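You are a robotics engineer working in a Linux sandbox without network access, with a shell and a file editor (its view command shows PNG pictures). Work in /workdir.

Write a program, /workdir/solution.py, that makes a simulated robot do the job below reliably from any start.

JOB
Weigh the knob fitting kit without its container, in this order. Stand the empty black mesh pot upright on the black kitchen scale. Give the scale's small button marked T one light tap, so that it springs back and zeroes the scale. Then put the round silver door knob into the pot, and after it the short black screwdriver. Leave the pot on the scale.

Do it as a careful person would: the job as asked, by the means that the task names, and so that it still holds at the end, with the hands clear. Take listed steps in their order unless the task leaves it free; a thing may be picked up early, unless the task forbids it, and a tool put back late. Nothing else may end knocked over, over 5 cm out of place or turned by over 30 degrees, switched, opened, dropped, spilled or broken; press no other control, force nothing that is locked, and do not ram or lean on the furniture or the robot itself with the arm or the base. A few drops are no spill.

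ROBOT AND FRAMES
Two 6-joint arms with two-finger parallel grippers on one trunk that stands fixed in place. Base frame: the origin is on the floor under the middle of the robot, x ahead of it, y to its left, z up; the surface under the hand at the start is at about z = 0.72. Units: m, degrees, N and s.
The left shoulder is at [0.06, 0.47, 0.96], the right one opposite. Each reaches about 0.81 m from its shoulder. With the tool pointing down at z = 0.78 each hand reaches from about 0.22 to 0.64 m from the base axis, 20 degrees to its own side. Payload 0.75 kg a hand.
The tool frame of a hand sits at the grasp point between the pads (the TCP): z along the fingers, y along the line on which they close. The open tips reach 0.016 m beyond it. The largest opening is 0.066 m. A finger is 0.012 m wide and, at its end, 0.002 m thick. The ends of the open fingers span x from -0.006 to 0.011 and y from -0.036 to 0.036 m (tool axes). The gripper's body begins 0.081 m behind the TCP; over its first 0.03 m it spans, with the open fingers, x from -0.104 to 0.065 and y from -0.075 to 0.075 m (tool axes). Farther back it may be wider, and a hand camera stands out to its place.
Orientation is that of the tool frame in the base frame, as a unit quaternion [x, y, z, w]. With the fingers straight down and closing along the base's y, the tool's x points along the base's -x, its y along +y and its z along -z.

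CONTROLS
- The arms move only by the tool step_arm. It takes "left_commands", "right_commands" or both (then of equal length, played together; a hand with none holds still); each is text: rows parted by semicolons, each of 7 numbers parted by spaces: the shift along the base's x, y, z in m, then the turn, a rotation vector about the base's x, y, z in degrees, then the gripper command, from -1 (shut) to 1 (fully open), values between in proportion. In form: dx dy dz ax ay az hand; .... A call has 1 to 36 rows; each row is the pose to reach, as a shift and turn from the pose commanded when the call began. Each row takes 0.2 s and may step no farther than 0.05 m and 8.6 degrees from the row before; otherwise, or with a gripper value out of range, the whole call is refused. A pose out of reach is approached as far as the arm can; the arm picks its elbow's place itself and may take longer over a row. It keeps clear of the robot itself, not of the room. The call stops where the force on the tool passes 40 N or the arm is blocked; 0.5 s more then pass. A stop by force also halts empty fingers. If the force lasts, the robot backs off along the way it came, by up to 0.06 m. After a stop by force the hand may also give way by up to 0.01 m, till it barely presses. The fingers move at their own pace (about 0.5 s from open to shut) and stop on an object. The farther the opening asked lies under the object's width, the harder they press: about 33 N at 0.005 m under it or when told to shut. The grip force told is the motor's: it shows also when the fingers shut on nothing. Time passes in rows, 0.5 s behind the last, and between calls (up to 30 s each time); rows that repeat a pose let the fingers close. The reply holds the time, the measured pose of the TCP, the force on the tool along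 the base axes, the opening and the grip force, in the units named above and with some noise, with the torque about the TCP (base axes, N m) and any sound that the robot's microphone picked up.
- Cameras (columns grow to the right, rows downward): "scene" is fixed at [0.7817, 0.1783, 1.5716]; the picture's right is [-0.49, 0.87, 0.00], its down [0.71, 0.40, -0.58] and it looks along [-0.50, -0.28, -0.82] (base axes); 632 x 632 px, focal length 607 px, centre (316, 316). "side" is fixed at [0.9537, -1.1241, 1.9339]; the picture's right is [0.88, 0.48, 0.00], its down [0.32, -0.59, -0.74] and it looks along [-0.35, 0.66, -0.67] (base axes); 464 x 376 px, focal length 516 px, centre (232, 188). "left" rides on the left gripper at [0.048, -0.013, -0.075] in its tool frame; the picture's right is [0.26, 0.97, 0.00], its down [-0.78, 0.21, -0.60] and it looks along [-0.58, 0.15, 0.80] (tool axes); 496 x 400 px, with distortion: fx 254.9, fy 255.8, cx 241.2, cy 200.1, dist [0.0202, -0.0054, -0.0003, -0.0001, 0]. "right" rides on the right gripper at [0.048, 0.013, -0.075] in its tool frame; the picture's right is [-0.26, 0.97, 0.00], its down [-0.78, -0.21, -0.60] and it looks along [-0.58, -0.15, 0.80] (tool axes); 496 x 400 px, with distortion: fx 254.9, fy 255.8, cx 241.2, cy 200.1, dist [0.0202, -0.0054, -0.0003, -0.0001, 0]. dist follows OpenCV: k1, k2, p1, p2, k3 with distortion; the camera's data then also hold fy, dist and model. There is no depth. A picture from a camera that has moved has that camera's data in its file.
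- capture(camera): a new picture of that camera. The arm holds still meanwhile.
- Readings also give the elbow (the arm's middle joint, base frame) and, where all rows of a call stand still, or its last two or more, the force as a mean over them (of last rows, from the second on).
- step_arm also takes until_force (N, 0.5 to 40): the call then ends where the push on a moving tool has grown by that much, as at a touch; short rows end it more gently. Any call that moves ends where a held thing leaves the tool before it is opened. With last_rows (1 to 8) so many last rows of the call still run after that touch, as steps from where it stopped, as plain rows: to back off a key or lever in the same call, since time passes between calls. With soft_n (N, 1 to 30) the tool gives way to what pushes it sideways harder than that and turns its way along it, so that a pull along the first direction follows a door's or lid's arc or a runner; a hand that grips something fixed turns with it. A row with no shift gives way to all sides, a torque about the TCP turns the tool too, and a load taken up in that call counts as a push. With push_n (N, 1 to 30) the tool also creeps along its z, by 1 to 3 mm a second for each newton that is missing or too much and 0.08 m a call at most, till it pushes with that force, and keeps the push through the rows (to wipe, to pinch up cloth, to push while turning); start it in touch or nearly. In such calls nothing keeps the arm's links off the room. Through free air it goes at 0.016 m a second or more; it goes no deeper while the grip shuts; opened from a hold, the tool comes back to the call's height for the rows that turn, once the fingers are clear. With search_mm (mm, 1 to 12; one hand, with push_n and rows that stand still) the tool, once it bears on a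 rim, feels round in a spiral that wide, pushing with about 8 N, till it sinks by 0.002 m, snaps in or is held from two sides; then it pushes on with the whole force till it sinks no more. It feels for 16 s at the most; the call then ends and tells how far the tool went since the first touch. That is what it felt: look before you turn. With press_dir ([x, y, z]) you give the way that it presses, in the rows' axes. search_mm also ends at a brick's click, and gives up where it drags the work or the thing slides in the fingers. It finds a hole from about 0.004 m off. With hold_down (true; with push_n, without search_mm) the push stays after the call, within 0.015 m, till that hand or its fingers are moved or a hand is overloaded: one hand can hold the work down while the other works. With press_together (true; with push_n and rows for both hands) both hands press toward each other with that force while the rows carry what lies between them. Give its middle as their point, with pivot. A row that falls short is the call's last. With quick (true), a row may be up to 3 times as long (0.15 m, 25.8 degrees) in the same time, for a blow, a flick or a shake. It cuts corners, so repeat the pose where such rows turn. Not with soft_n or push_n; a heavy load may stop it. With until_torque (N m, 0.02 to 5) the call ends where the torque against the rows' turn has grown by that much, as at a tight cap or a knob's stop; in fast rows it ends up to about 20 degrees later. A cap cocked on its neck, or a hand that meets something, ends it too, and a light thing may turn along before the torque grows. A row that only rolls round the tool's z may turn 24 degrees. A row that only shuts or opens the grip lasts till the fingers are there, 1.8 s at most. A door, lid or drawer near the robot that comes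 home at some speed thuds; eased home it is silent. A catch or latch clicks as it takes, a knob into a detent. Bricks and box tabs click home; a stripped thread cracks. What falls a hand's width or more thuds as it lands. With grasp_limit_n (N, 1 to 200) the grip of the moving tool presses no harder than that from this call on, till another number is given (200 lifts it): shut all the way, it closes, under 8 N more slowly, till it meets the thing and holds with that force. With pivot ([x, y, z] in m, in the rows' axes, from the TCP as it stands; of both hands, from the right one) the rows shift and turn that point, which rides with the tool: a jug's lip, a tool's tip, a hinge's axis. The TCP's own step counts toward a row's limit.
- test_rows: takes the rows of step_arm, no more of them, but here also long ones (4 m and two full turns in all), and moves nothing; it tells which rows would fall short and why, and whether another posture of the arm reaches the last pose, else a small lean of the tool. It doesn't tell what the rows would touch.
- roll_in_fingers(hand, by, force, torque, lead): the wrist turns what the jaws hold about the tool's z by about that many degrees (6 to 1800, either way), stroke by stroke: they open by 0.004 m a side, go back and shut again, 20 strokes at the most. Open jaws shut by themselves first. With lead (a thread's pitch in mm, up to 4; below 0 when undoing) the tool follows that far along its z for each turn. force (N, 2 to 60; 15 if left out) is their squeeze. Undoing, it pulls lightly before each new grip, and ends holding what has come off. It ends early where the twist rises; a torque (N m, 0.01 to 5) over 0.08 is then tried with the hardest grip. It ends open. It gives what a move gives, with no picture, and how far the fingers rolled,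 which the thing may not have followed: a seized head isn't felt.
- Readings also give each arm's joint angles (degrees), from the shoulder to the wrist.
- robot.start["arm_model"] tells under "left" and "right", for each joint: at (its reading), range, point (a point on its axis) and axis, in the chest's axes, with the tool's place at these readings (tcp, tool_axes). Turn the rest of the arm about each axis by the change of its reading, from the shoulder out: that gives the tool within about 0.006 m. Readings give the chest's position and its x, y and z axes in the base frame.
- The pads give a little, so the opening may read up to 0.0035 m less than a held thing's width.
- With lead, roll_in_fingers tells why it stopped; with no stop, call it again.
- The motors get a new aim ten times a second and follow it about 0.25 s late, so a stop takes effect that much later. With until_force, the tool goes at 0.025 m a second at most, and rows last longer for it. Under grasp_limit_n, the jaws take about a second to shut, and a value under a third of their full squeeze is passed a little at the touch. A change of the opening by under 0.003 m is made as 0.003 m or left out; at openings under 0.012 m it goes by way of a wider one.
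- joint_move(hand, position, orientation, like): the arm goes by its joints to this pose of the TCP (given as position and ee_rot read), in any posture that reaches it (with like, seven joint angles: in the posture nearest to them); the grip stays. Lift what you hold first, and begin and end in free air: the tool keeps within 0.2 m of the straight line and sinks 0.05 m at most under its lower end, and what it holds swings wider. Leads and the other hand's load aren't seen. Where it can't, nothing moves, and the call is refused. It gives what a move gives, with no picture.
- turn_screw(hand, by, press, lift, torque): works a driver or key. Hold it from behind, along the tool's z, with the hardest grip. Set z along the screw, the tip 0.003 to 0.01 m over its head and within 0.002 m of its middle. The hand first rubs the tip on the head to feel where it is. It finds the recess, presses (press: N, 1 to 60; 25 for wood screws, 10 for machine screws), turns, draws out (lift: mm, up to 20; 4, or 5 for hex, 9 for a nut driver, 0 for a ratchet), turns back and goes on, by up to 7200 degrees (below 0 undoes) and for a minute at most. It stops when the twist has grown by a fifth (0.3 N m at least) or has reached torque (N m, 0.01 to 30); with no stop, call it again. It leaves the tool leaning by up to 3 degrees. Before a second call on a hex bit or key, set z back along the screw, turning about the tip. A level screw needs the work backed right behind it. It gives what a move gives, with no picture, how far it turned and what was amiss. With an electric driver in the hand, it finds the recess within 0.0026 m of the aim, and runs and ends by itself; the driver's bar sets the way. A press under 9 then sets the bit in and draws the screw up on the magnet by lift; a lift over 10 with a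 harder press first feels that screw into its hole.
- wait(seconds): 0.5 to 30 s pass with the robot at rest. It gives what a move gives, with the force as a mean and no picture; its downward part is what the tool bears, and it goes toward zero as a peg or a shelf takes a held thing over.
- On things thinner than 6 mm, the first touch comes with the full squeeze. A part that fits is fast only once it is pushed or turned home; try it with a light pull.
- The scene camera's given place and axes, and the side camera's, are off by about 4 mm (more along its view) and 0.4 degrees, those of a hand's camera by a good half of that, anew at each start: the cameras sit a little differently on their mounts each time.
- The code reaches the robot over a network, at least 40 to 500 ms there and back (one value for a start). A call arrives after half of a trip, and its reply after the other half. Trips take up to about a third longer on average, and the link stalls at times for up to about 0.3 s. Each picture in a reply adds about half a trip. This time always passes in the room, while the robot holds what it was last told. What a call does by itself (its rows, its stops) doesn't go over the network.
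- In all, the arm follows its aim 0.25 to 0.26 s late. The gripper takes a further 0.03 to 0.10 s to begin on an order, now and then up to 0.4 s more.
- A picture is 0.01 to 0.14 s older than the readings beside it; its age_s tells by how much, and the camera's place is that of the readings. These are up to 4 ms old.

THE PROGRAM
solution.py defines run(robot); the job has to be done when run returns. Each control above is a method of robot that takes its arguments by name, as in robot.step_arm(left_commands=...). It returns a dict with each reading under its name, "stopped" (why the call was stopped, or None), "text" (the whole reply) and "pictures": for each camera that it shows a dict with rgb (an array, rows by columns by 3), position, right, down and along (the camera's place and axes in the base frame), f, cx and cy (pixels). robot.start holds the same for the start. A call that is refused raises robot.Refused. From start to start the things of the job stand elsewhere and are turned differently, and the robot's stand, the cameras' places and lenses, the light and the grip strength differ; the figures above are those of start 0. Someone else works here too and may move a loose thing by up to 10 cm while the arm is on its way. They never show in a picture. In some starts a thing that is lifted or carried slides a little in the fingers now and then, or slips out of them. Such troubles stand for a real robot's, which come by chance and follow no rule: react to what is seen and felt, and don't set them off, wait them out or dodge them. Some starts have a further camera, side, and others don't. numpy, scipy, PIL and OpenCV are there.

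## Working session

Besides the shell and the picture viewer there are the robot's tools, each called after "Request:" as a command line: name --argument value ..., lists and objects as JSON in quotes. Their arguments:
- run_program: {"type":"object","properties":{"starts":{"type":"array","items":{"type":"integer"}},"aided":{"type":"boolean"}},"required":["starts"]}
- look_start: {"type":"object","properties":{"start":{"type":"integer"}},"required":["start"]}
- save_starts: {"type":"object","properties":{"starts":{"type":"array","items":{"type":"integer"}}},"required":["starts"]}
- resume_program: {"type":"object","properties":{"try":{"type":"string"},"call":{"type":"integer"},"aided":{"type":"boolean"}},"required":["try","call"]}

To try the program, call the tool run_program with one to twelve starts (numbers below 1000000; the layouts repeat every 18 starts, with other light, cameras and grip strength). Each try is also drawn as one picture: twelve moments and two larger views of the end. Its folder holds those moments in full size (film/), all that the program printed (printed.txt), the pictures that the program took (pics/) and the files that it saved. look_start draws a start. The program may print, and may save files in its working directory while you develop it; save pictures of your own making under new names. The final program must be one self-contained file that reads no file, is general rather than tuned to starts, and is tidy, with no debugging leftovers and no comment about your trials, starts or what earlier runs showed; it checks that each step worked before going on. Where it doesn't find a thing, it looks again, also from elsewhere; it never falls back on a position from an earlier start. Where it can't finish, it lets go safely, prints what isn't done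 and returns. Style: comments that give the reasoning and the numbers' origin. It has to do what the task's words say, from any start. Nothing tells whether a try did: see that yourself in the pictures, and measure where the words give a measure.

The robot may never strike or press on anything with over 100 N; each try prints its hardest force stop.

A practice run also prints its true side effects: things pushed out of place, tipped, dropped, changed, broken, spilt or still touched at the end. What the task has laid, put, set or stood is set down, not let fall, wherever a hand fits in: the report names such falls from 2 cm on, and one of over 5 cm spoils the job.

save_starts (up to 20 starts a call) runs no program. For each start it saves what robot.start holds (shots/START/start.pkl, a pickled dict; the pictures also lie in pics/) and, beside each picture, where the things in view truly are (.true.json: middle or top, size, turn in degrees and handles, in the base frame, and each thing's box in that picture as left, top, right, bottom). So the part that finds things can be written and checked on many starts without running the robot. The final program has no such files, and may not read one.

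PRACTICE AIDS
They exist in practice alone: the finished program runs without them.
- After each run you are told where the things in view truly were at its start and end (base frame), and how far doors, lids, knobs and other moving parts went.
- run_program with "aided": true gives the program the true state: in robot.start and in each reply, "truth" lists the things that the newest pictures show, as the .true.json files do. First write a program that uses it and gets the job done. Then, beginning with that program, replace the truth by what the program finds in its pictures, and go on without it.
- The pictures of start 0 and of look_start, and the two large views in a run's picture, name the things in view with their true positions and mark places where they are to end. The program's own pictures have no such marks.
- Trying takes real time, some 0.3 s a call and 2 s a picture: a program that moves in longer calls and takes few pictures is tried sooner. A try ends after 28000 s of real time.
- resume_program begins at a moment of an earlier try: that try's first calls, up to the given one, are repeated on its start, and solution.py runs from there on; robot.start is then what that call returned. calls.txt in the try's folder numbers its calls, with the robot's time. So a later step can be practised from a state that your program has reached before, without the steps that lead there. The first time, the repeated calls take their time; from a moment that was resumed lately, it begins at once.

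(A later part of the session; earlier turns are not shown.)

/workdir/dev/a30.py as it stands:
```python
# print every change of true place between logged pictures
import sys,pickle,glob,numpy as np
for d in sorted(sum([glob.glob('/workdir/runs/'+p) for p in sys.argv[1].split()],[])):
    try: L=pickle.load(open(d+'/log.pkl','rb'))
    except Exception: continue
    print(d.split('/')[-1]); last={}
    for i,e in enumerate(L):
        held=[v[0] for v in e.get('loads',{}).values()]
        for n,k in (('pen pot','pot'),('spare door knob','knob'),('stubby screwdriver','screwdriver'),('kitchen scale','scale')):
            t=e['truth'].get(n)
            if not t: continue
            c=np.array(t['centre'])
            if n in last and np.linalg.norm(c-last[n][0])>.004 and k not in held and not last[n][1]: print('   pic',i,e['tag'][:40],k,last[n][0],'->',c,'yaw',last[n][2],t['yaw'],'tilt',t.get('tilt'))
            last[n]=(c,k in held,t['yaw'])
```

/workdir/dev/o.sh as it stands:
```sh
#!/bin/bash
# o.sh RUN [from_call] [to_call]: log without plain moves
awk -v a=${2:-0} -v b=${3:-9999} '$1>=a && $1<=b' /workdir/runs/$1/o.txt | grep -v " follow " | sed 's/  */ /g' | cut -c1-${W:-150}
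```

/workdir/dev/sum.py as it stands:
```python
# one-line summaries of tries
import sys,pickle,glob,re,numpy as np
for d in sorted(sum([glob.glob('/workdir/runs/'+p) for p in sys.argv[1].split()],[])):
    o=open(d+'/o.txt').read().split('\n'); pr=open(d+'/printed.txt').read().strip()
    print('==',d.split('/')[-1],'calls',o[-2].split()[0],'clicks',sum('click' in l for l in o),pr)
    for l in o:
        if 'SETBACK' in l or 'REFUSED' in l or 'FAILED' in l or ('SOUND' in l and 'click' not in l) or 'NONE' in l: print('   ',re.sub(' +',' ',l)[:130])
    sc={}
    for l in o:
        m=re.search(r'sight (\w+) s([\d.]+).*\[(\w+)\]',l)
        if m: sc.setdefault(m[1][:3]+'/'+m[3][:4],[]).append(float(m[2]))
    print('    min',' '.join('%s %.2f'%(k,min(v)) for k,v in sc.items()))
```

Request:
run_program --starts '[23,24,25,26,27,28,29,30,31,32,33,34]' --aided true

```text
start 23: the program ran to its end; ended at 241 s after 130 calls; force stops 0; side effects: none; picture: runs/018_start23/film.png
truly, at the start (base frame, m): pen pot middle [0.564, -0.327, 0.769], turned 130.0 degrees; kitchen scale pan top [0.518, -0.05, 0.738], turned -90.0 degrees; kitchen scale tare button middle [0.414, -0.105, 0.739], slid to -0.0 (shut 0.0, open 0.002); spare door knob middle [0.517, 0.239, 0.734], turned 33.0 degrees; stubby screwdriver middle [0.571, 0.125, 0.736], turned 72.0 degrees; kitchen scale middle [0.5, -0.05, 0.729], turned -90.0 degrees
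truly, at the end (base frame, m): pen pot middle [0.507, -0.03, 0.787], turned 138.0 degrees; kitchen scale pan top [0.518, -0.05, 0.738], turned -90.0 degrees; kitchen scale tare button middle [0.414, -0.105, 0.739], slid to -0.0 (shut 0.0, open 0.002); spare door knob middle [0.509, -0.039, 0.756], turned 53.0 degrees; stubby screwdriver middle [0.505, -0.025, 0.782], turned 105.0 degrees; cordless screwdriver middle [0.711, 0.436, 0.741], turned 8.0 degrees; screwdriver battery middle [0.721, 0.36, 0.741], turned 8.0 degrees; screwdriver bit holder middle [0.697, 0.53, 0.741], turned to 0.0 degrees (shut 0.0, open 360.0)
truly, parts that move: kitchen scale tare button slides from 0 (shut) to 2 (open) mm: -0 at the start, -0 to -0 on the way, -0 at the end; screwdriver bit holder turns from 0 (shut) to 360 (open) degrees: 0 at the start, 0 to 0 on the way, 0 at the end; screwdriver reverse button slides from 0 (shut) to 3 (open) mm: -0 at the start, -0 to -0 on the way, -0 at the end; screwdriver forward button slides from 0 (shut) to 3 (open) mm: -0 at the start, -0 to -0 on the way, -0 at the end; left door release clip turns from 0 (shut) to 16 (open) degrees: -0 at the start, -0 to -0 on the way, -0 at the end

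start 24: the program ran to its end; ended at 243 s after 126 calls; force stops 0; side effects: none; picture: runs/018_start24/film.png
truly, at the start (base frame, m): pen pot middle [0.435, -0.363, 0.769], turned -102.0 degrees; kitchen scale pan top [0.418, -0.05, 0.738], turned -90.0 degrees; kitchen scale tare button middle [0.314, -0.105, 0.739], slid to -0.0 (shut 0.0, open 0.002); spare door knob middle [0.375, 0.152, 0.734], turned -43.0 degrees; stubby screwdriver middle [0.439, 0.142, 0.736], turned 77.0 degrees; kitchen scale middle [0.4, -0.05, 0.729], turned -90.0 degrees; padded batten middle [0.7, 0.095, 0.743], turned -91.0 degrees
truly, at the end (base frame, m): pen pot middle [0.422, -0.054, 0.787], turned -84.0 degrees; kitchen scale pan top [0.418, -0.05, 0.738], turned -90.0 degrees; kitchen scale tare button middle [0.314, -0.105, 0.739], slid to -0.0 (shut 0.0, open 0.002); spare door knob middle [0.425, -0.065, 0.756], turned -7.0 degrees; stubby screwdriver middle [0.417, -0.052, 0.782], turned 177.0 degrees; cordless screwdriver middle [0.61, 0.436, 0.741], turned 8.0 degrees; screwdriver battery middle [0.621, 0.36, 0.741], turned 8.0 degrees; left door release clip middle [0.722, -0.565, 0.812], turned to -0.0 degrees (shut 0.0, open 16.0); padded batten middle [0.7, -0.265, 0.743], turned -89.0 degrees; kitchen scale middle [0.4, -0.05, 0.729], turned -90.0 degrees; left door panel middle [0.696, -0.175, 0.78], turned 1.0 degrees
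truly, parts that move: kitchen scale tare button slides from 0 (shut) to 2 (open) mm: -0 at the start, -0 to -0 on the way, -0 at the end; screwdriver reverse button slides from 0 (shut) to 3 (open) mm: -0 at the start, -0 to -0 on the way, -0 at the end; left door release clip turns from 0 (shut) to 16 (open) degrees: -0 at the start, -0 to -0 on the way, -0 at the end; screwdriver forward button slides from 0 (shut) to 3 (open) mm: -0 at the start, -0 to -0 on the way, -0 at the end; screwdriver bit holder turns from 0 (shut) to 360 (open) degrees: 0 at the start, 0 to 0 on the way, 0 at the end

start 25: the program ran to its end; ended at 244 s after 130 calls; force stops 0; side effects: none; picture: runs/018_start25/film.png
truly, at the start (base frame, m): pen pot middle [0.367, -0.243, 0.769], turned -23.0 degrees; kitchen scale pan top [0.418, -0.05, 0.738], turned -90.0 degrees; kitchen scale tare button middle [0.314, -0.105, 0.739], slid to -0.0 (shut 0.0, open 0.002); spare door knob middle [0.315, 0.226, 0.734], turned 78.0 degrees; stubby screwdriver middle [0.442, 0.267, 0.736], turned 166.0 degrees; kitchen scale middle [0.4, -0.05, 0.729], turned -90.0 degrees; screwdriver battery middle [0.621, 0.36, 0.741], turned 8.0 degrees
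truly, at the end (base frame, m): pen pot middle [0.417, -0.054, 0.787], turned -38.0 degrees; kitchen scale pan top [0.418, -0.05, 0.738], turned -90.0 degrees; kitchen scale tare button middle [0.314, -0.105, 0.739], slid to -0.0 (shut 0.0, open 0.002); spare door knob middle [0.423, -0.062, 0.756], turned 68.0 degrees; stubby screwdriver middle [0.414, -0.046, 0.782], turned 71.0 degrees; screwdriver reverse button middle [0.607, 0.458, 0.763], slid to -0.0 (shut 0.0, open 0.003); screwdriver forward button middle [0.604, 0.48, 0.763], slid to -0.0 (shut 0.0, open 0.003); cordless screwdriver middle [0.611, 0.436, 0.741], turned 8.0 degrees; screwdriver battery middle [0.621, 0.36, 0.741], turned 8.0 degrees; screwdriver bit holder middle [0.597, 0.53, 0.741], turned to 0.0 degrees (shut 0.0, open 360.0); left door release clip middle [0.722, -0.565, 0.812], turned to -0.0 degrees (shut 0.0, open 16.0); padded batten middle [0.7, -0.265, 0.743], turned -89.0 degrees; kitchen scale middle [0.4, -0.05, 0.729], turned -90.0 degrees; left door panel middle [0.696, -0.175, 0.78], turned 1.0 degrees
truly, parts that move: kitchen scale tare button slides from 0 (shut) to 2 (open) mm: -0 at the start, -0 to -0 on the way, -0 at the end; screwdriver reverse button slides from 0 (shut) to 3 (open) mm: -0 at the start, -0 to -0 on the way, -0 at the end; screwdriver forward button slides from 0 (shut) to 3 (open) mm: -0 at the start, -0 to -0 on the way, -0 at the end; screwdriver bit holder turns from 0 (shut) to 360 (open) degrees: 0 at the start, 0 to 0 on the way, 0 at the end; left door release clip turns from 0 (shut) to 16 (open) degrees: -0 at the start, -0 to -0 on the way, -0 at the end

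start 26: the program ran to its end; ended at 245 s after 125 calls; force stops 0; side effects: none; picture: runs/018_start26/film.png
truly, at the start (base frame, m): pen pot middle [0.497, -0.346, 0.769], turned 95.0 degrees; kitchen scale pan top [0.468, -0.05, 0.738], turned -90.0 degrees; kitchen scale tare button middle [0.364, -0.105, 0.739], slid to -0.0 (shut 0.0, open 0.002); spare door knob middle [0.398, 0.166, 0.734], turned 4.0 degrees; stubby screwdriver middle [0.484, 0.237, 0.736], turned 112.0 degrees; kitchen scale middle [0.45, -0.05, 0.729], turned -90.0 degrees
truly, at the end (base frame, m): pen pot middle [0.454, -0.034, 0.787], turned 34.0 degrees; kitchen scale pan top [0.468, -0.05, 0.738], turned -90.0 degrees; kitchen scale tare button middle [0.364, -0.105, 0.739], slid to -0.0 (shut 0.0, open 0.002); spare door knob middle [0.467, -0.024, 0.754], turned -2.0 degrees; stubby screwdriver middle [0.453, -0.026, 0.781], turned 69.0 degrees; cordless screwdriver middle [0.66, 0.436, 0.741], turned 8.0 degrees; screwdriver battery middle [0.671, 0.36, 0.741], turned 8.0 degrees; kitchen scale middle [0.45, -0.05, 0.729], turned -90.0 degrees
truly, parts that move: kitchen scale tare button slides from 0 (shut) to 2 (open) mm: -0 at the start, -0 to -0 on the way, -0 at the end; screwdriver reverse button slides from 0 (shut) to 3 (open) mm: -0 at the start, -0 to -0 on the way, -0 at the end; screwdriver forward button slides from 0 (shut) to 3 (open) mm: -0 at the start, -0 to -0 on the way, -0 at the end; screwdriver bit holder turns from 0 (shut) to 360 (open) degrees: 0 at the start, 0 to 0 on the way, 0 at the end; left door release clip turns from 0 (shut) to 16 (open) degrees: -0 at the start, -0 to -0 on the way, -0 at the end

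start 27: the program ran to its end; ended at 232 s after 129 calls; force stops 0; side effects: none; picture: runs/018_start27/film.png
truly, at the start (base frame, m): pen pot middle [0.418, -0.283, 0.769], turned -35.0 degrees; kitchen scale pan top [0.468, -0.1, 0.738], turned -90.0 degrees; kitchen scale tare button middle [0.364, -0.155, 0.739], slid to -0.0 (shut 0.0, open 0.002); spare door knob middle [0.523, 0.058, 0.734], turned -23.0 degrees; stubby screwdriver middle [0.479, 0.213, 0.736], turned -133.0 degrees; kitchen scale middle [0.45, -0.1, 0.729], turned -90.0 degrees
truly, at the end (base frame, m): pen pot middle [0.454, -0.087, 0.787], turned -50.0 degrees; kitchen scale pan top [0.468, -0.1, 0.738], turned -90.0 degrees; kitchen scale tare button middle [0.364, -0.155, 0.739], slid to -0.0 (shut 0.0, open 0.002); spare door knob middle [0.462, -0.097, 0.756], turned -13.0 degrees; stubby screwdriver middle [0.454, -0.082, 0.782], turned 91.0 degrees; cordless screwdriver middle [0.661, 0.386, 0.741], turned 8.0 degrees; screwdriver battery middle [0.671, 0.31, 0.741], turned 8.0 degrees; kitchen scale middle [0.45, -0.1, 0.729], turned -90.0 degrees; sponge middle [0.45, 0.74, 0.736]
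truly, parts that move: kitchen scale tare button slides from 0 (shut) to 2 (open) mm: -0 at the start, -0 to -0 on the way, -0 at the end; screwdriver bit holder turns from 0 (shut) to 360 (open) degrees: 0 at the start, 0 to 0 on the way, 0 at the end; screwdriver forward button slides from 0 (shut) to 3 (open) mm: -0 at the start, -0 to -0 on the way, -0 at the end; screwdriver reverse button slides from 0 (shut) to 3 (open) mm: -0 at the start, -0 to -0 on the way, -0 at the end

start 28: the program ran to its end; ended at 236 s after 124 calls; force stops 0; side effects: none; picture: runs/018_start28/film.png
truly, at the start (base frame, m): pen pot middle [0.487, -0.345, 0.769], turned 76.0 degrees; kitchen scale pan top [0.468, -0.05, 0.738], turned -90.0 degrees; kitchen scale tare button middle [0.364, -0.105, 0.739], slid to -0.0 (shut 0.0, open 0.002); spare door knob middle [0.346, 0.167, 0.734], turned -121.0 degrees; stubby screwdriver middle [0.495, 0.099, 0.736], turned 42.0 degrees; kitchen scale middle [0.45, -0.05, 0.729], turned -90.0 degrees
truly, at the end (base frame, m): pen pot middle [0.456, -0.03, 0.787], turned 60.0 degrees; kitchen scale pan top [0.468, -0.05, 0.738], turned -90.0 degrees; kitchen scale tare button middle [0.364, -0.105, 0.739], slid to -0.0 (shut 0.0, open 0.002); spare door knob middle [0.451, -0.031, 0.756], turned -111.0 degrees; stubby screwdriver middle [0.458, -0.023, 0.782], turned 82.0 degrees; cordless screwdriver middle [0.66, 0.436, 0.741], turned 8.0 degrees; screwdriver battery middle [0.671, 0.36, 0.741], turned 8.0 degrees; screwdriver bit holder middle [0.647, 0.53, 0.741], turned to 0.0 degrees (shut 0.0, open 360.0); kitchen scale middle [0.45, -0.05, 0.729], turned -90.0 degrees
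truly, parts that move: kitchen scale tare button slides from 0 (shut) to 2 (open) mm: -0 at the start, -0 to -0 on the way, -0 at the end; screwdriver reverse button slides from 0 (shut) to 3 (open) mm: -0 at the start, -0 to -0 on the way, -0 at the end; screwdriver forward button slides from 0 (shut) to 3 (open) mm: -0 at the start, -0 to -0 on the way, -0 at the end; screwdriver bit holder turns from 0 (shut) to 360 (open) degrees: 0 at the start, 0 to 0 on the way, 0 at the end; left door release clip turns from 0 (shut) to 16 (open) degrees: -0 at the start, -0 to -0 on the way, -0 at the end

start 29: the program ran to its end; ended at 255 s after 127 calls; force stops 0; side effects: none; picture: runs/018_start29/film.png
truly, at the start (base frame, m): pen pot middle [0.421, -0.263, 0.769], turned 0.0 degrees; kitchen scale pan top [0.468, 0.0, 0.738], turned -90.0 degrees; kitchen scale tare button middle [0.364, -0.055, 0.739], slid to -0.0 (shut 0.0, open 0.002); spare door knob middle [0.549, 0.124, 0.734], turned -77.0 degrees; stubby screwdriver middle [0.53, 0.248, 0.736], turned -85.0 degrees; kitchen scale middle [0.45, 0.0, 0.729], turned -90.0 degrees
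truly, at the end (base frame, m): pen pot middle [0.472, -0.008, 0.787], turned -39.0 degrees; kitchen scale pan top [0.468, 0.0, 0.738], turned -90.0 degrees; kitchen scale tare button middle [0.364, -0.055, 0.739], slid to -0.0 (shut 0.0, open 0.002); spare door knob middle [0.468, -0.001, 0.756], turned -96.0 degrees; stubby screwdriver middle [0.472, -0.018, 0.817], turned 85.0 degrees; screwdriver reverse button middle [0.657, 0.509, 0.763], slid to -0.0 (shut 0.0, open 0.003); screwdriver battery middle [0.671, 0.41, 0.741], turned 8.0 degrees; screwdriver forward button middle [0.654, 0.53, 0.763], slid to -0.0 (shut 0.0, open 0.003); cordless screwdriver middle [0.66, 0.486, 0.741], turned 8.0 degrees; screwdriver bit holder middle [0.647, 0.58, 0.741], turned to 0.0 degrees (shut 0.0, open 360.0); left door release clip middle [0.772, -0.515, 0.812], turned to -0.0 degrees (shut 0.0, open 16.0)
truly, parts that move: kitchen scale tare button slides from 0 (shut) to 2 (open) mm: -0 at the start, -0 to -0 on the way, -0 at the end; screwdriver reverse button slides from 0 (shut) to 3 (open) mm: -0 at the start, -0 to -0 on the way, -0 at the end; screwdriver forward button slides from 0 (shut) to 3 (open) mm: -0 at the start, -0 to -0 on the way, -0 at the end; screwdriver bit holder turns from 0 (shut) to 360 (open) degrees: 0 at the start, 0 to 0 on the way, 0 at the end; left door release clip turns from 0 (shut) to 16 (open) degrees: -0 at the start, -0 to -0 on the way, -0 at the end

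start 30: the program ran to its end; ended at 304 s after 132 calls; force stops 0; side effects: none; picture: runs/018_start30/film.png
truly, at the start (base frame, m): pen pot middle [0.407, -0.256, 0.769], turned -66.0 degrees; kitchen scale pan top [0.468, -0.05, 0.738], turned -90.0 degrees; kitchen scale tare button middle [0.364, -0.105, 0.739], slid to -0.0 (shut 0.0, open 0.002); spare door knob middle [0.5, 0.08, 0.734], turned -125.0 degrees; stubby screwdriver middle [0.456, 0.175, 0.736], turned -42.0 degrees; kitchen scale middle [0.45, -0.05, 0.729], turned -90.0 degrees; left door panel middle [0.746, -0.175, 0.78], turned 1.0 degrees
truly, at the end (base frame, m): pen pot middle [0.461, -0.039, 0.787], turned -130.0 degrees; kitchen scale pan top [0.468, -0.05, 0.738], turned -90.0 degrees; kitchen scale tare button middle [0.364, -0.105, 0.739], slid to -0.0 (shut 0.0, open 0.002); spare door knob middle [0.444, -0.028, 0.756], turned -101.0 degrees; stubby screwdriver middle [0.462, -0.048, 0.782], turned -138.0 degrees; cordless screwdriver middle [0.661, 0.436, 0.741], turned 8.0 degrees; screwdriver battery middle [0.671, 0.36, 0.741], turned 8.0 degrees; kitchen scale middle [0.45, -0.05, 0.729], turned -90.0 degrees
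truly, parts that move: kitchen scale tare button slides from 0 (shut) to 2 (open) mm: -0 at the start, -0 to -0 on the way, -0 at the end; screwdriver bit holder turns from 0 (shut) to 360 (open) degrees: 0 at the start, 0 to 0 on the way, 0 at the end; screwdriver reverse button slides from 0 (shut) to 3 (open) mm: -0 at the start, -0 to -0 on the way, -0 at the end; screwdriver forward button slides from 0 (shut) to 3 (open) mm: -0 at the start, -0 to -0 on the way, -0 at the end; left door release clip turns from 0 (shut) to 16 (open) degrees: -0 at the start, -0 to -0 on the way, -0 at the end

start 31: the program ran to its end; ended at 763 s after 295 calls; force stops 0; side effects: none; picture: runs/018_start31/film.png
truly, at the start (base frame, m): pen pot middle [0.45, -0.355, 0.769], turned -45.0 degrees; kitchen scale pan top [0.418, -0.1, 0.738], turned -90.0 degrees; kitchen scale tare button middle [0.314, -0.155, 0.739], slid to -0.0 (shut 0.0, open 0.002); spare door knob middle [0.488, 0.128, 0.734], turned -179.0 degrees; stubby screwdriver middle [0.392, 0.167, 0.736], turned 154.0 degrees; kitchen scale middle [0.4, -0.1, 0.729], turned -90.0 degrees
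truly, at the end (base frame, m): pen pot middle [0.45, -0.355, 0.769], turned -45.0 degrees; kitchen scale pan top [0.418, -0.1, 0.738], turned -90.0 degrees; kitchen scale tare button middle [0.314, -0.155, 0.739], slid to -0.0 (shut 0.0, open 0.002); spare door knob middle [0.488, 0.128, 0.734], turned -179.0 degrees; stubby screwdriver middle [0.392, 0.167, 0.736], turned 154.0 degrees; screwdriver reverse button middle [0.607, 0.409, 0.763], slid to -0.0 (shut 0.0, open 0.003); screwdriver forward button middle [0.604, 0.43, 0.763], slid to -0.0 (shut 0.0, open 0.003); cordless screwdriver middle [0.61, 0.386, 0.741], turned 8.0 degrees; screwdriver bit holder middle [0.597, 0.48, 0.741], turned to 0.0 degrees (shut 0.0, open 360.0); screwdriver battery middle [0.621, 0.31, 0.741], turned 8.0 degrees; kitchen scale middle [0.4, -0.1, 0.729], turned -90.0 degrees; padded batten middle [0.7, -0.315, 0.743], turned -89.0 degrees; left door panel middle [0.696, -0.225, 0.78], turned 1.0 degrees; sponge middle [0.4, 0.74, 0.736]
truly, parts that move: kitchen scale tare button slides from 0 (shut) to 2 (open) mm: -0 at the start, -0 to -0 on the way, -0 at the end; screwdriver bit holder turns from 0 (shut) to 360 (open) degrees: 0 at the start, 0 to 0 on the way, 0 at the end; left door release clip turns from 0 (shut) to 16 (open) degrees: -0 at the start, -0 to -0 on the way, -0 at the end; screwdriver reverse button slides from 0 (shut) to 3 (open) mm: -0 at the start, -0 to -0 on the way, -0 at the end; screwdriver forward button slides from 0 (shut) to 3 (open) mm: -0 at the start, -0 to -0 on the way, -0 at the end
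Not done: finding the scale, standing the pot on the scale, zeroing the scale, putting the knob in, putting the screwdriver in (the scale is nowhere to be seen).

start 32: the program ran to its end; ended at 236 s after 130 calls; force stops 0; side effects: none; picture: runs/018_start32/film.png
truly, at the start (base frame, m): pen pot middle [0.448, -0.354, 0.769], turned -94.0 degrees; kitchen scale pan top [0.418, -0.05, 0.738], turned -90.0 degrees; kitchen scale tare button middle [0.314, -0.105, 0.739], slid to -0.0 (shut 0.0, open 0.002); spare door knob middle [0.388, 0.148, 0.734], turned 0.0 degrees; stubby screwdriver middle [0.376, 0.245, 0.736], turned 39.0 degrees; kitchen scale middle [0.4, -0.05, 0.729], turned -90.0 degrees
truly, at the end (base frame, m): pen pot middle [0.418, -0.05, 0.787], turned -87.0 degrees; kitchen scale pan top [0.418, -0.05, 0.738], turned -90.0 degrees; kitchen scale tare button middle [0.314, -0.105, 0.739], slid to -0.0 (shut 0.0, open 0.002); spare door knob middle [0.401, -0.044, 0.756], turned -50.0 degrees; stubby screwdriver middle [0.417, -0.034, 0.789], turned -6.0 degrees; cordless screwdriver middle [0.61, 0.436, 0.741], turned 8.0 degrees; screwdriver battery middle [0.621, 0.36, 0.741], turned 8.0 degrees; left door release clip middle [0.722, -0.565, 0.812], turned to -0.0 degrees (shut 0.0, open 16.0); padded batten middle [0.7, -0.265, 0.743], turned -89.0 degrees; kitchen scale middle [0.4, -0.05, 0.729], turned -90.0 degrees; left door panel middle [0.696, -0.175, 0.78], turned 1.0 degrees
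truly, parts that move: kitchen scale tare button slides from 0 (shut) to 2 (open) mm: -0 at the start, -0 to -0 on the way, -0 at the end; screwdriver forward button slides from 0 (shut) to 3 (open) mm: -0 at the start, -0 to -0 on the way, -0 at the end; left door release clip turns from 0 (shut) to 16 (open) degrees: -0 at the start, -0 to -0 on the way, -0 at the end; screwdriver reverse button slides from 0 (shut) to 3 (open) mm: -0 at the start, -0 to -0 on the way, -0 at the end; screwdriver bit holder turns from 0 (shut) to 360 (open) degrees: 0 at the start, 0 to 0 on the way, 0 at the end

start 33: the program ran to its end; ended at 248 s after 125 calls; force stops 0; side effects: none; picture: runs/018_start33/film.png
truly, at the start (base frame, m): pen pot middle [0.484, -0.364, 0.769], turned 82.0 degrees; kitchen scale pan top [0.468, -0.05, 0.738], turned -90.0 degrees; kitchen scale tare button middle [0.364, -0.105, 0.739], slid to -0.0 (shut 0.0, open 0.002); spare door knob middle [0.389, 0.254, 0.734], turned -69.0 degrees; stubby screwdriver middle [0.508, 0.213, 0.736], turned 131.0 degrees; kitchen scale middle [0.45, -0.05, 0.729], turned -90.0 degrees; left door panel middle [0.746, -0.175, 0.78], turned 1.0 degrees; padded batten middle [0.75, -0.265, 0.743], turned -89.0 degrees
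truly, at the end (base frame, m): pen pot middle [0.453, -0.038, 0.787], turned 75.0 degrees; kitchen scale pan top [0.468, -0.05, 0.738], turned -90.0 degrees; kitchen scale tare button middle [0.364, -0.105, 0.739], slid to -0.0 (shut 0.0, open 0.002); spare door knob middle [0.46, -0.044, 0.756], turned -41.0 degrees; stubby screwdriver middle [0.452, -0.031, 0.782], turned 103.0 degrees; cordless screwdriver middle [0.66, 0.436, 0.741], turned 8.0 degrees; screwdriver battery middle [0.671, 0.36, 0.741], turned 8.0 degrees; kitchen scale middle [0.45, -0.05, 0.729], turned -90.0 degrees
truly, parts that move: kitchen scale tare button slides from 0 (shut) to 2 (open) mm: -0 at the start, -0 to -0 on the way, -0 at the end; screwdriver bit holder turns from 0 (shut) to 360 (open) degrees: 0 at the start, 0 to 0 on the way, 0 at the end; screwdriver reverse button slides from 0 (shut) to 3 (open) mm: -0 at the start, -0 to -0 on the way, -0 at the end; screwdriver forward button slides from 0 (shut) to 3 (open) mm: -0 at the start, -0 to -0 on the way, -0 at the end; left door release clip turns from 0 (shut) to 16 (open) degrees: -0 at the start, -0 to -0 on the way, -0 at the end

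start 34: the program ran to its end; ended at 279 s after 128 calls; force stops 0; side effects: none; picture: runs/018_start34/film.png
truly, at the start (base frame, m): pen pot middle [0.559, -0.325, 0.769], turned 151.0 degrees; kitchen scale pan top [0.518, -0.05, 0.738], turned -90.0 degrees; kitchen scale tare button middle [0.414, -0.105, 0.739], slid to -0.0 (shut 0.0, open 0.002); spare door knob middle [0.511, 0.211, 0.734], turned 131.0 degrees; stubby screwdriver middle [0.583, 0.291, 0.736], turned 154.0 degrees; kitchen scale middle [0.5, -0.05, 0.729], turned -90.0 degrees
truly, at the end (base frame, m): pen pot middle [0.504, -0.031, 0.787], turned 148.0 degrees; kitchen scale pan top [0.518, -0.05, 0.738], turned -90.0 degrees; kitchen scale tare button middle [0.414, -0.105, 0.739], slid to -0.0 (shut 0.0, open 0.002); spare door knob middle [0.513, -0.043, 0.756], turned 83.0 degrees; stubby screwdriver middle [0.502, -0.025, 0.781], turned 100.0 degrees; screwdriver reverse button middle [0.707, 0.458, 0.763], slid to -0.0 (shut 0.0, open 0.003); screwdriver forward button middle [0.704, 0.48, 0.763], slid to -0.0 (shut 0.0, open 0.003); cordless screwdriver middle [0.711, 0.436, 0.741], turned 8.0 degrees; screwdriver battery middle [0.721, 0.36, 0.741], turned 8.0 degrees; screwdriver bit holder middle [0.697, 0.53, 0.741], turned to 0.0 degrees (shut 0.0, open 360.0)
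truly, parts that move: kitchen scale tare button slides from 0 (shut) to 2 (open) mm: -0 at the start, -0 to -0 on the way, -0 at the end; screwdriver reverse button slides from 0 (shut) to 3 (open) mm: -0 at the start, -0 to -0 on the way, -0 at the end; screwdriver forward button slides from 0 (shut) to 3 (open) mm: -0 at the start, -0 to -0 on the way, -0 at the end; screwdriver bit holder turns from 0 (shut) to 360 (open) degrees: 0 at the start, 0 to 0 on the way, 0 at the end; left door release clip turns from 0 (shut) to 16 (open) degrees: -0 at the start, -0 to -0 on the way, -0 at the end
```

```bash
cd /workdir && ls && wc -l src/* && cat dev/mk.sh && dev/o.sh 018_start31 0 40
```

```text
__pycache__
dev
old
pics
runs
shots
solution.py
src
start0
  117 src/a_geometry.py
  184 src/b_views.py
  205 src/c_things.py
  141 src/d_find.py
  181 src/e_arm.py
   84 src/f_calib.py
  213 src/g_plan.py
  386 src/h_job.py
 1511 total
#!/bin/bash
cd /workdir; if [ "$1" = final ]; then cat src/[a-z]_*.py > solution.py; else cat src/[a-z]_*.py dev/tail.py > solution.py; fi; python3 -m py_compile solution.py && echo built
 8 20.7 pic 0 scene leads<calibrate
 9 20.7 pic 1 side leads<calibrate
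 9 20.7 search scale s0.46 [-169.6 1.6 0. ] a179 tilt0 | s0.43 [-213. 90.7 -0. ] a89 tilt0 | s0.38 [-212.9 126.3 -0. ] a90 tilt0 (0.9s)
 9 20.7 search scale s0.35 [ 23.9 -31.5 -0. ] a91 tilt0 | s0.30 [333. 745. -0.] a37 tilt0 | s0.23 [368.5 736.5 0. ] a0 tilt0 (1.1s)
 10 24.5 grip 66.0 -> 65.9 miss [-0.1 1.6 -0.1] 
 11 24.5 pic 2 left study_scale<calibrate
 13 30.9 pic 3 left study_scale<calibrate
 15 34.9 pic 4 left study_scale<calibrate
 15 34.9 fit_mount [ 3.4 1. -2.8] 0.59 
 15 34.9 match_scale FAILED 
 15 34.9 match_scale FAILED 
 17 39.0 pic 5 left study_scale<calibrate
 17 39.0 fit_mount [ 3.4 1.1 -2.8] 0.66 
 17 39.0 match_scale FAILED 
 17 39.0 match_scale FAILED 
 17 39.0 match_scale FAILED 
 19 43.9 pic 6 left study_scale<calibrate
 19 43.9 fit_mount [ 3.4 1.1 -2.8] 0.69 
 19 43.9 match_scale FAILED 
 19 43.9 match_scale FAILED 
 19 43.9 match_scale FAILED 
 19 43.9 match_scale FAILED 
 21 51.3 grip 66.0 -> 65.9 miss [0.1 0.5 0.9] 
 22 51.3 pic 7 left study_scale<calibrate
 24 57.7 pic 8 left study_scale<calibrate
 26 61.5 pic 9 left study_scale<calibrate
 26 61.5 fit_mount [ 3.5 1.1 -2.6] 0.83 
 26 61.5 match_scale FAILED 
 26 61.5 match_scale FAILED 
 28 65.6 pic 10 left study_scale<calibrate
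 28 65.6 fit_mount [ 3.5 1.1 -2.6] 0.86 
 28 65.6 match_scale FAILED 
 28 65.6 match_scale FAILED 
 28 65.6 match_scale FAILED 
 30 70.5 pic 11 left study_scale<calibrate
 30 70.5 fit_mount [ 3.5 1.1 -2.7] 0.87 
 30 70.5 match_scale FAILED 
 30 70.5 match_scale FAILED 
 30 70.5 match_scale FAILED 
 30 70.5 match_scale FAILED 
 32 77.8 grip 66.0 -> 65.9 miss [ 0. 1. -0.2] 
 33 77.8 pic 12 left study_scale<calibrate
 35 84.2 pic 13 left study_scale<calibrate
 37 88.0 pic 14 left study_scale<calibrate
 37 88.0 fit_mount [ 3.5 1.1 -2.6] 0.85 
 37 88.0 match_scale FAILED 
 37 88.0 match_scale FAILED 
 39 92.0 pic 15 left study_scale<calibrate
 39 92.0 fit_mount [ 3.5 1.1 -2.7] 0.89 
 39 92.0 match_scale FAILED 
 39 92.0 match_scale FAILED 
 39 92.0 match_scale FAILED 
```

```bash
cd /workdir && python3 dev/sum.py '018_*'; python3 dev/a30.py '018_*'
```

```text
== 018_start23 calls 130 clicks 1 
    min pot/clos 0.74 sca/undi 0.97 sca/insp 0.85 pot/insp 0.55 pot/undi 0.49 kno/clos 0.94 scr/clos 0.71
== 018_start24 calls 126 clicks 1 
    min pot/clos 0.97 sca/undi 0.99 sca/insp 0.92 pot/insp 0.56 pot/undi 0.53 kno/clos 0.93 scr/clos 0.74
== 018_start25 calls 130 clicks 1 
    min pot/clos 0.84 sca/undi 0.99 sca/insp 0.92 pot/insp 0.57 pot/undi 0.54 kno/clos 0.92 scr/clos 0.77
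== 018_start26 calls 125 clicks 1 
    min pot/clos 0.86 sca/undi 0.98 sca/insp 0.88 pot/insp 0.63 pot/undi 0.58 kno/clos 0.90 scr/clos 0.68
== 018_start27 calls 129 clicks 1 
     15 32.9 match_scale FAILED 
     17 36.6 match_scale FAILED 
    min pot/clos 0.84 sca/undi 0.99 sca/insp 0.99 pot/insp 0.63 pot/undi 0.62 kno/clos 0.87 scr/clos 0.79
== 018_start28 calls 124 clicks 1 
    min pot/clos 0.96 sca/undi 0.98 sca/insp 0.91 pot/insp 0.57 pot/undi 0.52 kno/clos 0.87 scr/clos 0.56
== 018_start29 calls 127 clicks 1 
    min pot/clos 0.81 sca/undi 0.99 sca/insp 0.86 pot/insp 0.48 pot/undi 0.54 kno/clos 0.82 scr/clos 0.78
== 018_start30 calls 132 clicks 1 
     29 80.8 sight NONE pot s0.17 v0.50 [-72.3 -26.9 -2.3] a0 tilt0 [close_in] 
     31 85.0 sight NONE pot s0.09 v0.88 [-61. -27.6 -0.5] a0 tilt0 [close_in] 
    min pot/clos 0.69 sca/undi 1.00 sca/insp 0.88 pot/insp 0.67 pot/undi 0.42 kno/clos 0.89 scr/clos 0.72
== 018_start31 calls 295 clicks 0 Not done: finding the scale, standing the pot on the scale, zeroing the scale, putting the knob in, putting the screwdriver in (the scale is nowhere to be seen).
     15 34.9 match_scale FAILED 
     15 34.9 match_scale FAILED 
     17 39.0 match_scale FAILED 
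     17 39.0 match_scale FAILED 
     17 39.0 match_scale FAILED 
     19 43.9 match_scale FAILED 
     19 43.9 match_scale FAILED 
     19 43.9 match_scale FAILED 
     19 43.9 match_scale FAILED 
     26 61.5 match_scale FAILED 
     26 61.5 match_scale FAILED 
     28 65.6 match_scale FAILED 
     28 65.6 match_scale FAILED 
     28 65.6 match_scale FAILED 
     30 70.5 match_scale FAILED 
     30 70.5 match_scale FAILED 
     30 70.5 match_scale FAILED 
     30 70.5 match_scale FAILED 
     37 88.0 match_scale FAILED 
     37 88.0 match_scale FAILED 
     39 92.0 match_scale FAILED 
     39 92.0 match_scale FAILED 
     39 92.0 match_scale FAILED 
     41 97.0 match_scale FAILED 
     41 97.0 match_scale FAILED 
     41 97.0 match_scale FAILED 
     41 97.0 match_scale FAILED 
     54 138.2 SETBACK the scale is nowhere to be seen
     63 159.8 match_scale FAILED 
     63 159.8 match_scale FAILED 
     65 163.8 match_scale FAILED 
     65 163.8 match_scale FAILED 
     65 163.8 match_scale FAILED 
     67 168.8 match_scale FAILED 
     67 168.8 match_scale FAILED 
     67 168.8 match_scale FAILED 
     67 168.8 match_scale FAILED 
     74 186.4 match_scale FAILED 
     74 186.4 match_scale FAILED 
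     76 190.4 match_scale FAILED 
     76 190.4 match_scale FAILED 
     76 190.4 match_scale FAILED 
     78 195.4 match_scale FAILED 
     78 195.4 match_scale FAILED 
     78 195.4 match_scale FAILED 
     78 195.4 match_scale FAILED 
     85 212.9 match_scale FAILED 
     85 212.9 match_scale FAILED 
     87 216.9 match_scale FAILED 
     87 216.9 match_scale FAILED 
     87 216.9 match_scale FAILED 
     89 221.8 match_scale FAILED 
     89 221.8 match_scale FAILED 
     89 221.8 match_scale FAILED 
     89 221.8 match_scale FAILED 
    102 262.1 SETBACK the scale is nowhere to be seen
    111 283.4 match_scale FAILED 
    111 283.4 match_scale FAILED 
    113 287.4 match_scale FAILED 
    113 287.4 match_scale FAILED 
    113 287.4 match_scale FAILED 
    115 292.3 match_scale FAILED 
    115 292.3 match_scale FAILED 
    115 292.3 match_scale FAILED 
    115 292.3 match_scale FAILED 
    122 310.0 match_scale FAILED 
    122 310.0 match_scale FAILED 
    124 314.0 match_scale FAILED 
    124 314.0 match_scale FAILED 
    124 314.0 match_scale FAILED 
    126 318.9 match_scale FAILED 
    126 318.9 match_scale FAILED 
    126 318.9 match_scale FAILED 
    126 318.9 match_scale FAILED 
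    133 336.2 match_scale FAILED 
    133 336.2 match_scale FAILED 
    135 340.2 match_scale FAILED 
    135 340.2 match_scale FAILED 
    135 340.2 match_scale FAILED 
    137 345.1 match_scale FAILED 
    137 345.1 match_scale FAILED 
    137 345.1 match_scale FAILED 
    137 345.1 match_scale FAILED 
    150 385.2 SETBACK the scale is nowhere to be seen
    159 406.5 match_scale FAILED 
    159 406.5 match_scale FAILED 
    161 410.5 match_scale FAILED 
    161 410.5 match_scale FAILED 
    161 410.5 match_scale FAILED 
    163 415.5 match_scale FAILED 
    163 415.5 match_scale FAILED 
    163 415.5 match_scale FAILED 
    163 415.5 match_scale FAILED 
    170 433.2 match_scale FAILED 
    170 433.2 match_scale FAILED 
    172 437.2 match_scale FAILED 
    172 437.2 match_scale FAILED 
    172 437.2 match_scale FAILED 
    174 442.1 match_scale FAILED 
    174 442.1 match_scale FAILED 
    174 442.1 match_scale FAILED 
    174 442.1 match_scale FAILED 
    181 459.4 match_scale FAILED 
    181 459.4 match_scale FAILED 
    183 463.4 match_scale FAILED 
    183 463.4 match_scale FAILED 
    183 463.4 match_scale FAILED 
    185 468.2 match_scale FAILED 
    185 468.2 match_scale FAILED 
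    185 468.2 match_scale FAILED 
    185 468.2 match_scale FAILED 
    198 508.5 SETBACK the scale is nowhere to be seen
    207 529.7 match_scale FAILED 
    207 529.7 match_scale FAILED 
    209 533.7 match_scale FAILED 
    209 533.7 match_scale FAILED 
    209 533.7 match_scale FAILED 
    211 538.5 match_scale FAILED 
    211 538.5 match_scale FAILED 
    211 538.5 match_scale FAILED 
    211 538.5 match_scale FAILED 
    218 556.1 match_scale FAILED 
    218 556.1 match_scale FAILED 
    220 560.1 match_scale FAILED 
    220 560.1 match_scale FAILED 
    220 560.1 match_scale FAILED 
    222 564.8 match_scale FAILED 
    222 564.8 match_scale FAILED 
    222 564.8 match_scale FAILED 
    222 564.8 match_scale FAILED 
    229 582.2 match_scale FAILED 
    229 582.2 match_scale FAILED 
    231 586.1 match_scale FAILED 
    231 586.1 match_scale FAILED 
    231 586.1 match_scale FAILED 
    233 591.0 match_scale FAILED 
    233 591.0 match_scale FAILED 
    233 591.0 match_scale FAILED 
    233 591.0 match_scale FAILED 
    246 632.1 SETBACK the scale is nowhere to be seen
    255 653.4 match_scale FAILED 
    255 653.4 match_scale FAILED 
    257 657.4 match_scale FAILED 
    257 657.4 match_scale FAILED 
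    257 657.4 match_scale FAILED 
    259 662.3 match_scale FAILED 
    259 662.3 match_scale FAILED 
    259 662.3 match_scale FAILED 
    259 662.3 match_scale FAILED 
    266 679.9 match_scale FAILED 
    266 679.9 match_scale FAILED 
    268 683.9 match_scale FAILED 
    268 683.9 match_scale FAILED 
    268 683.9 match_scale FAILED 
    270 688.8 match_scale FAILED 
    270 688.8 match_scale FAILED 
    270 688.8 match_scale FAILED 
    270 688.8 match_scale FAILED 
    277 706.1 match_scale FAILED 
    277 706.1 match_scale FAILED 
    279 710.1 match_scale FAILED 
    279 710.1 match_scale FAILED 
    279 710.1 match_scale FAILED 
    281 715.1 match_scale FAILED 
    281 715.1 match_scale FAILED 
    281 715.1 match_scale FAILED 
    281 715.1 match_scale FAILED 
    294 755.5 SETBACK the scale is nowhere to be seen
    min 
== 018_start32 calls 130 clicks 1 
    min pot/clos 0.94 sca/undi 1.00 sca/insp 0.93 pot/insp 0.57 pot/undi 0.50 kno/clos 0.86 scr/clos 0.79
== 018_start33 calls 125 clicks 1 
    min pot/clos 0.93 sca/undi 0.99 sca/insp 0.88 pot/insp 0.62 pot/undi 0.60 kno/clos 0.87 scr/clos 0.72
== 018_start34 calls 128 clicks 1 
    min pot/clos 0.81 sca/undi 0.98 sca/insp 0.94 pot/insp 0.63 pot/undi 0.50 kno/clos 0.85 scr/clos 0.72
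018_start23
018_start24
018_start25
   pic 29 inspect<weigh<weight_added pot [ 0.418 -0.05   0.787] -> [ 0.417 -0.054  0.787] yaw -39.0 -38.0 tilt 0
018_start26
   pic 29 inspect<weigh<weight_added knob [ 0.458 -0.033  0.754] -> [ 0.467 -0.024  0.754] yaw 34.0 -2.0 tilt 109
018_start27
018_start28
018_start29
   pic 22 inspect<weigh<weight_added pot [ 0.469 -0.003  0.787] -> [ 0.472 -0.007  0.787] yaw -39.0 -39.0 tilt 0
018_start30
   pic 11 close_in<take<stand_pot pot [ 0.407 -0.256  0.769] -> [ 0.471 -0.219  0.769] yaw -66.0 -65.0 tilt 0
018_start31
018_start32
018_start33
018_start34
```

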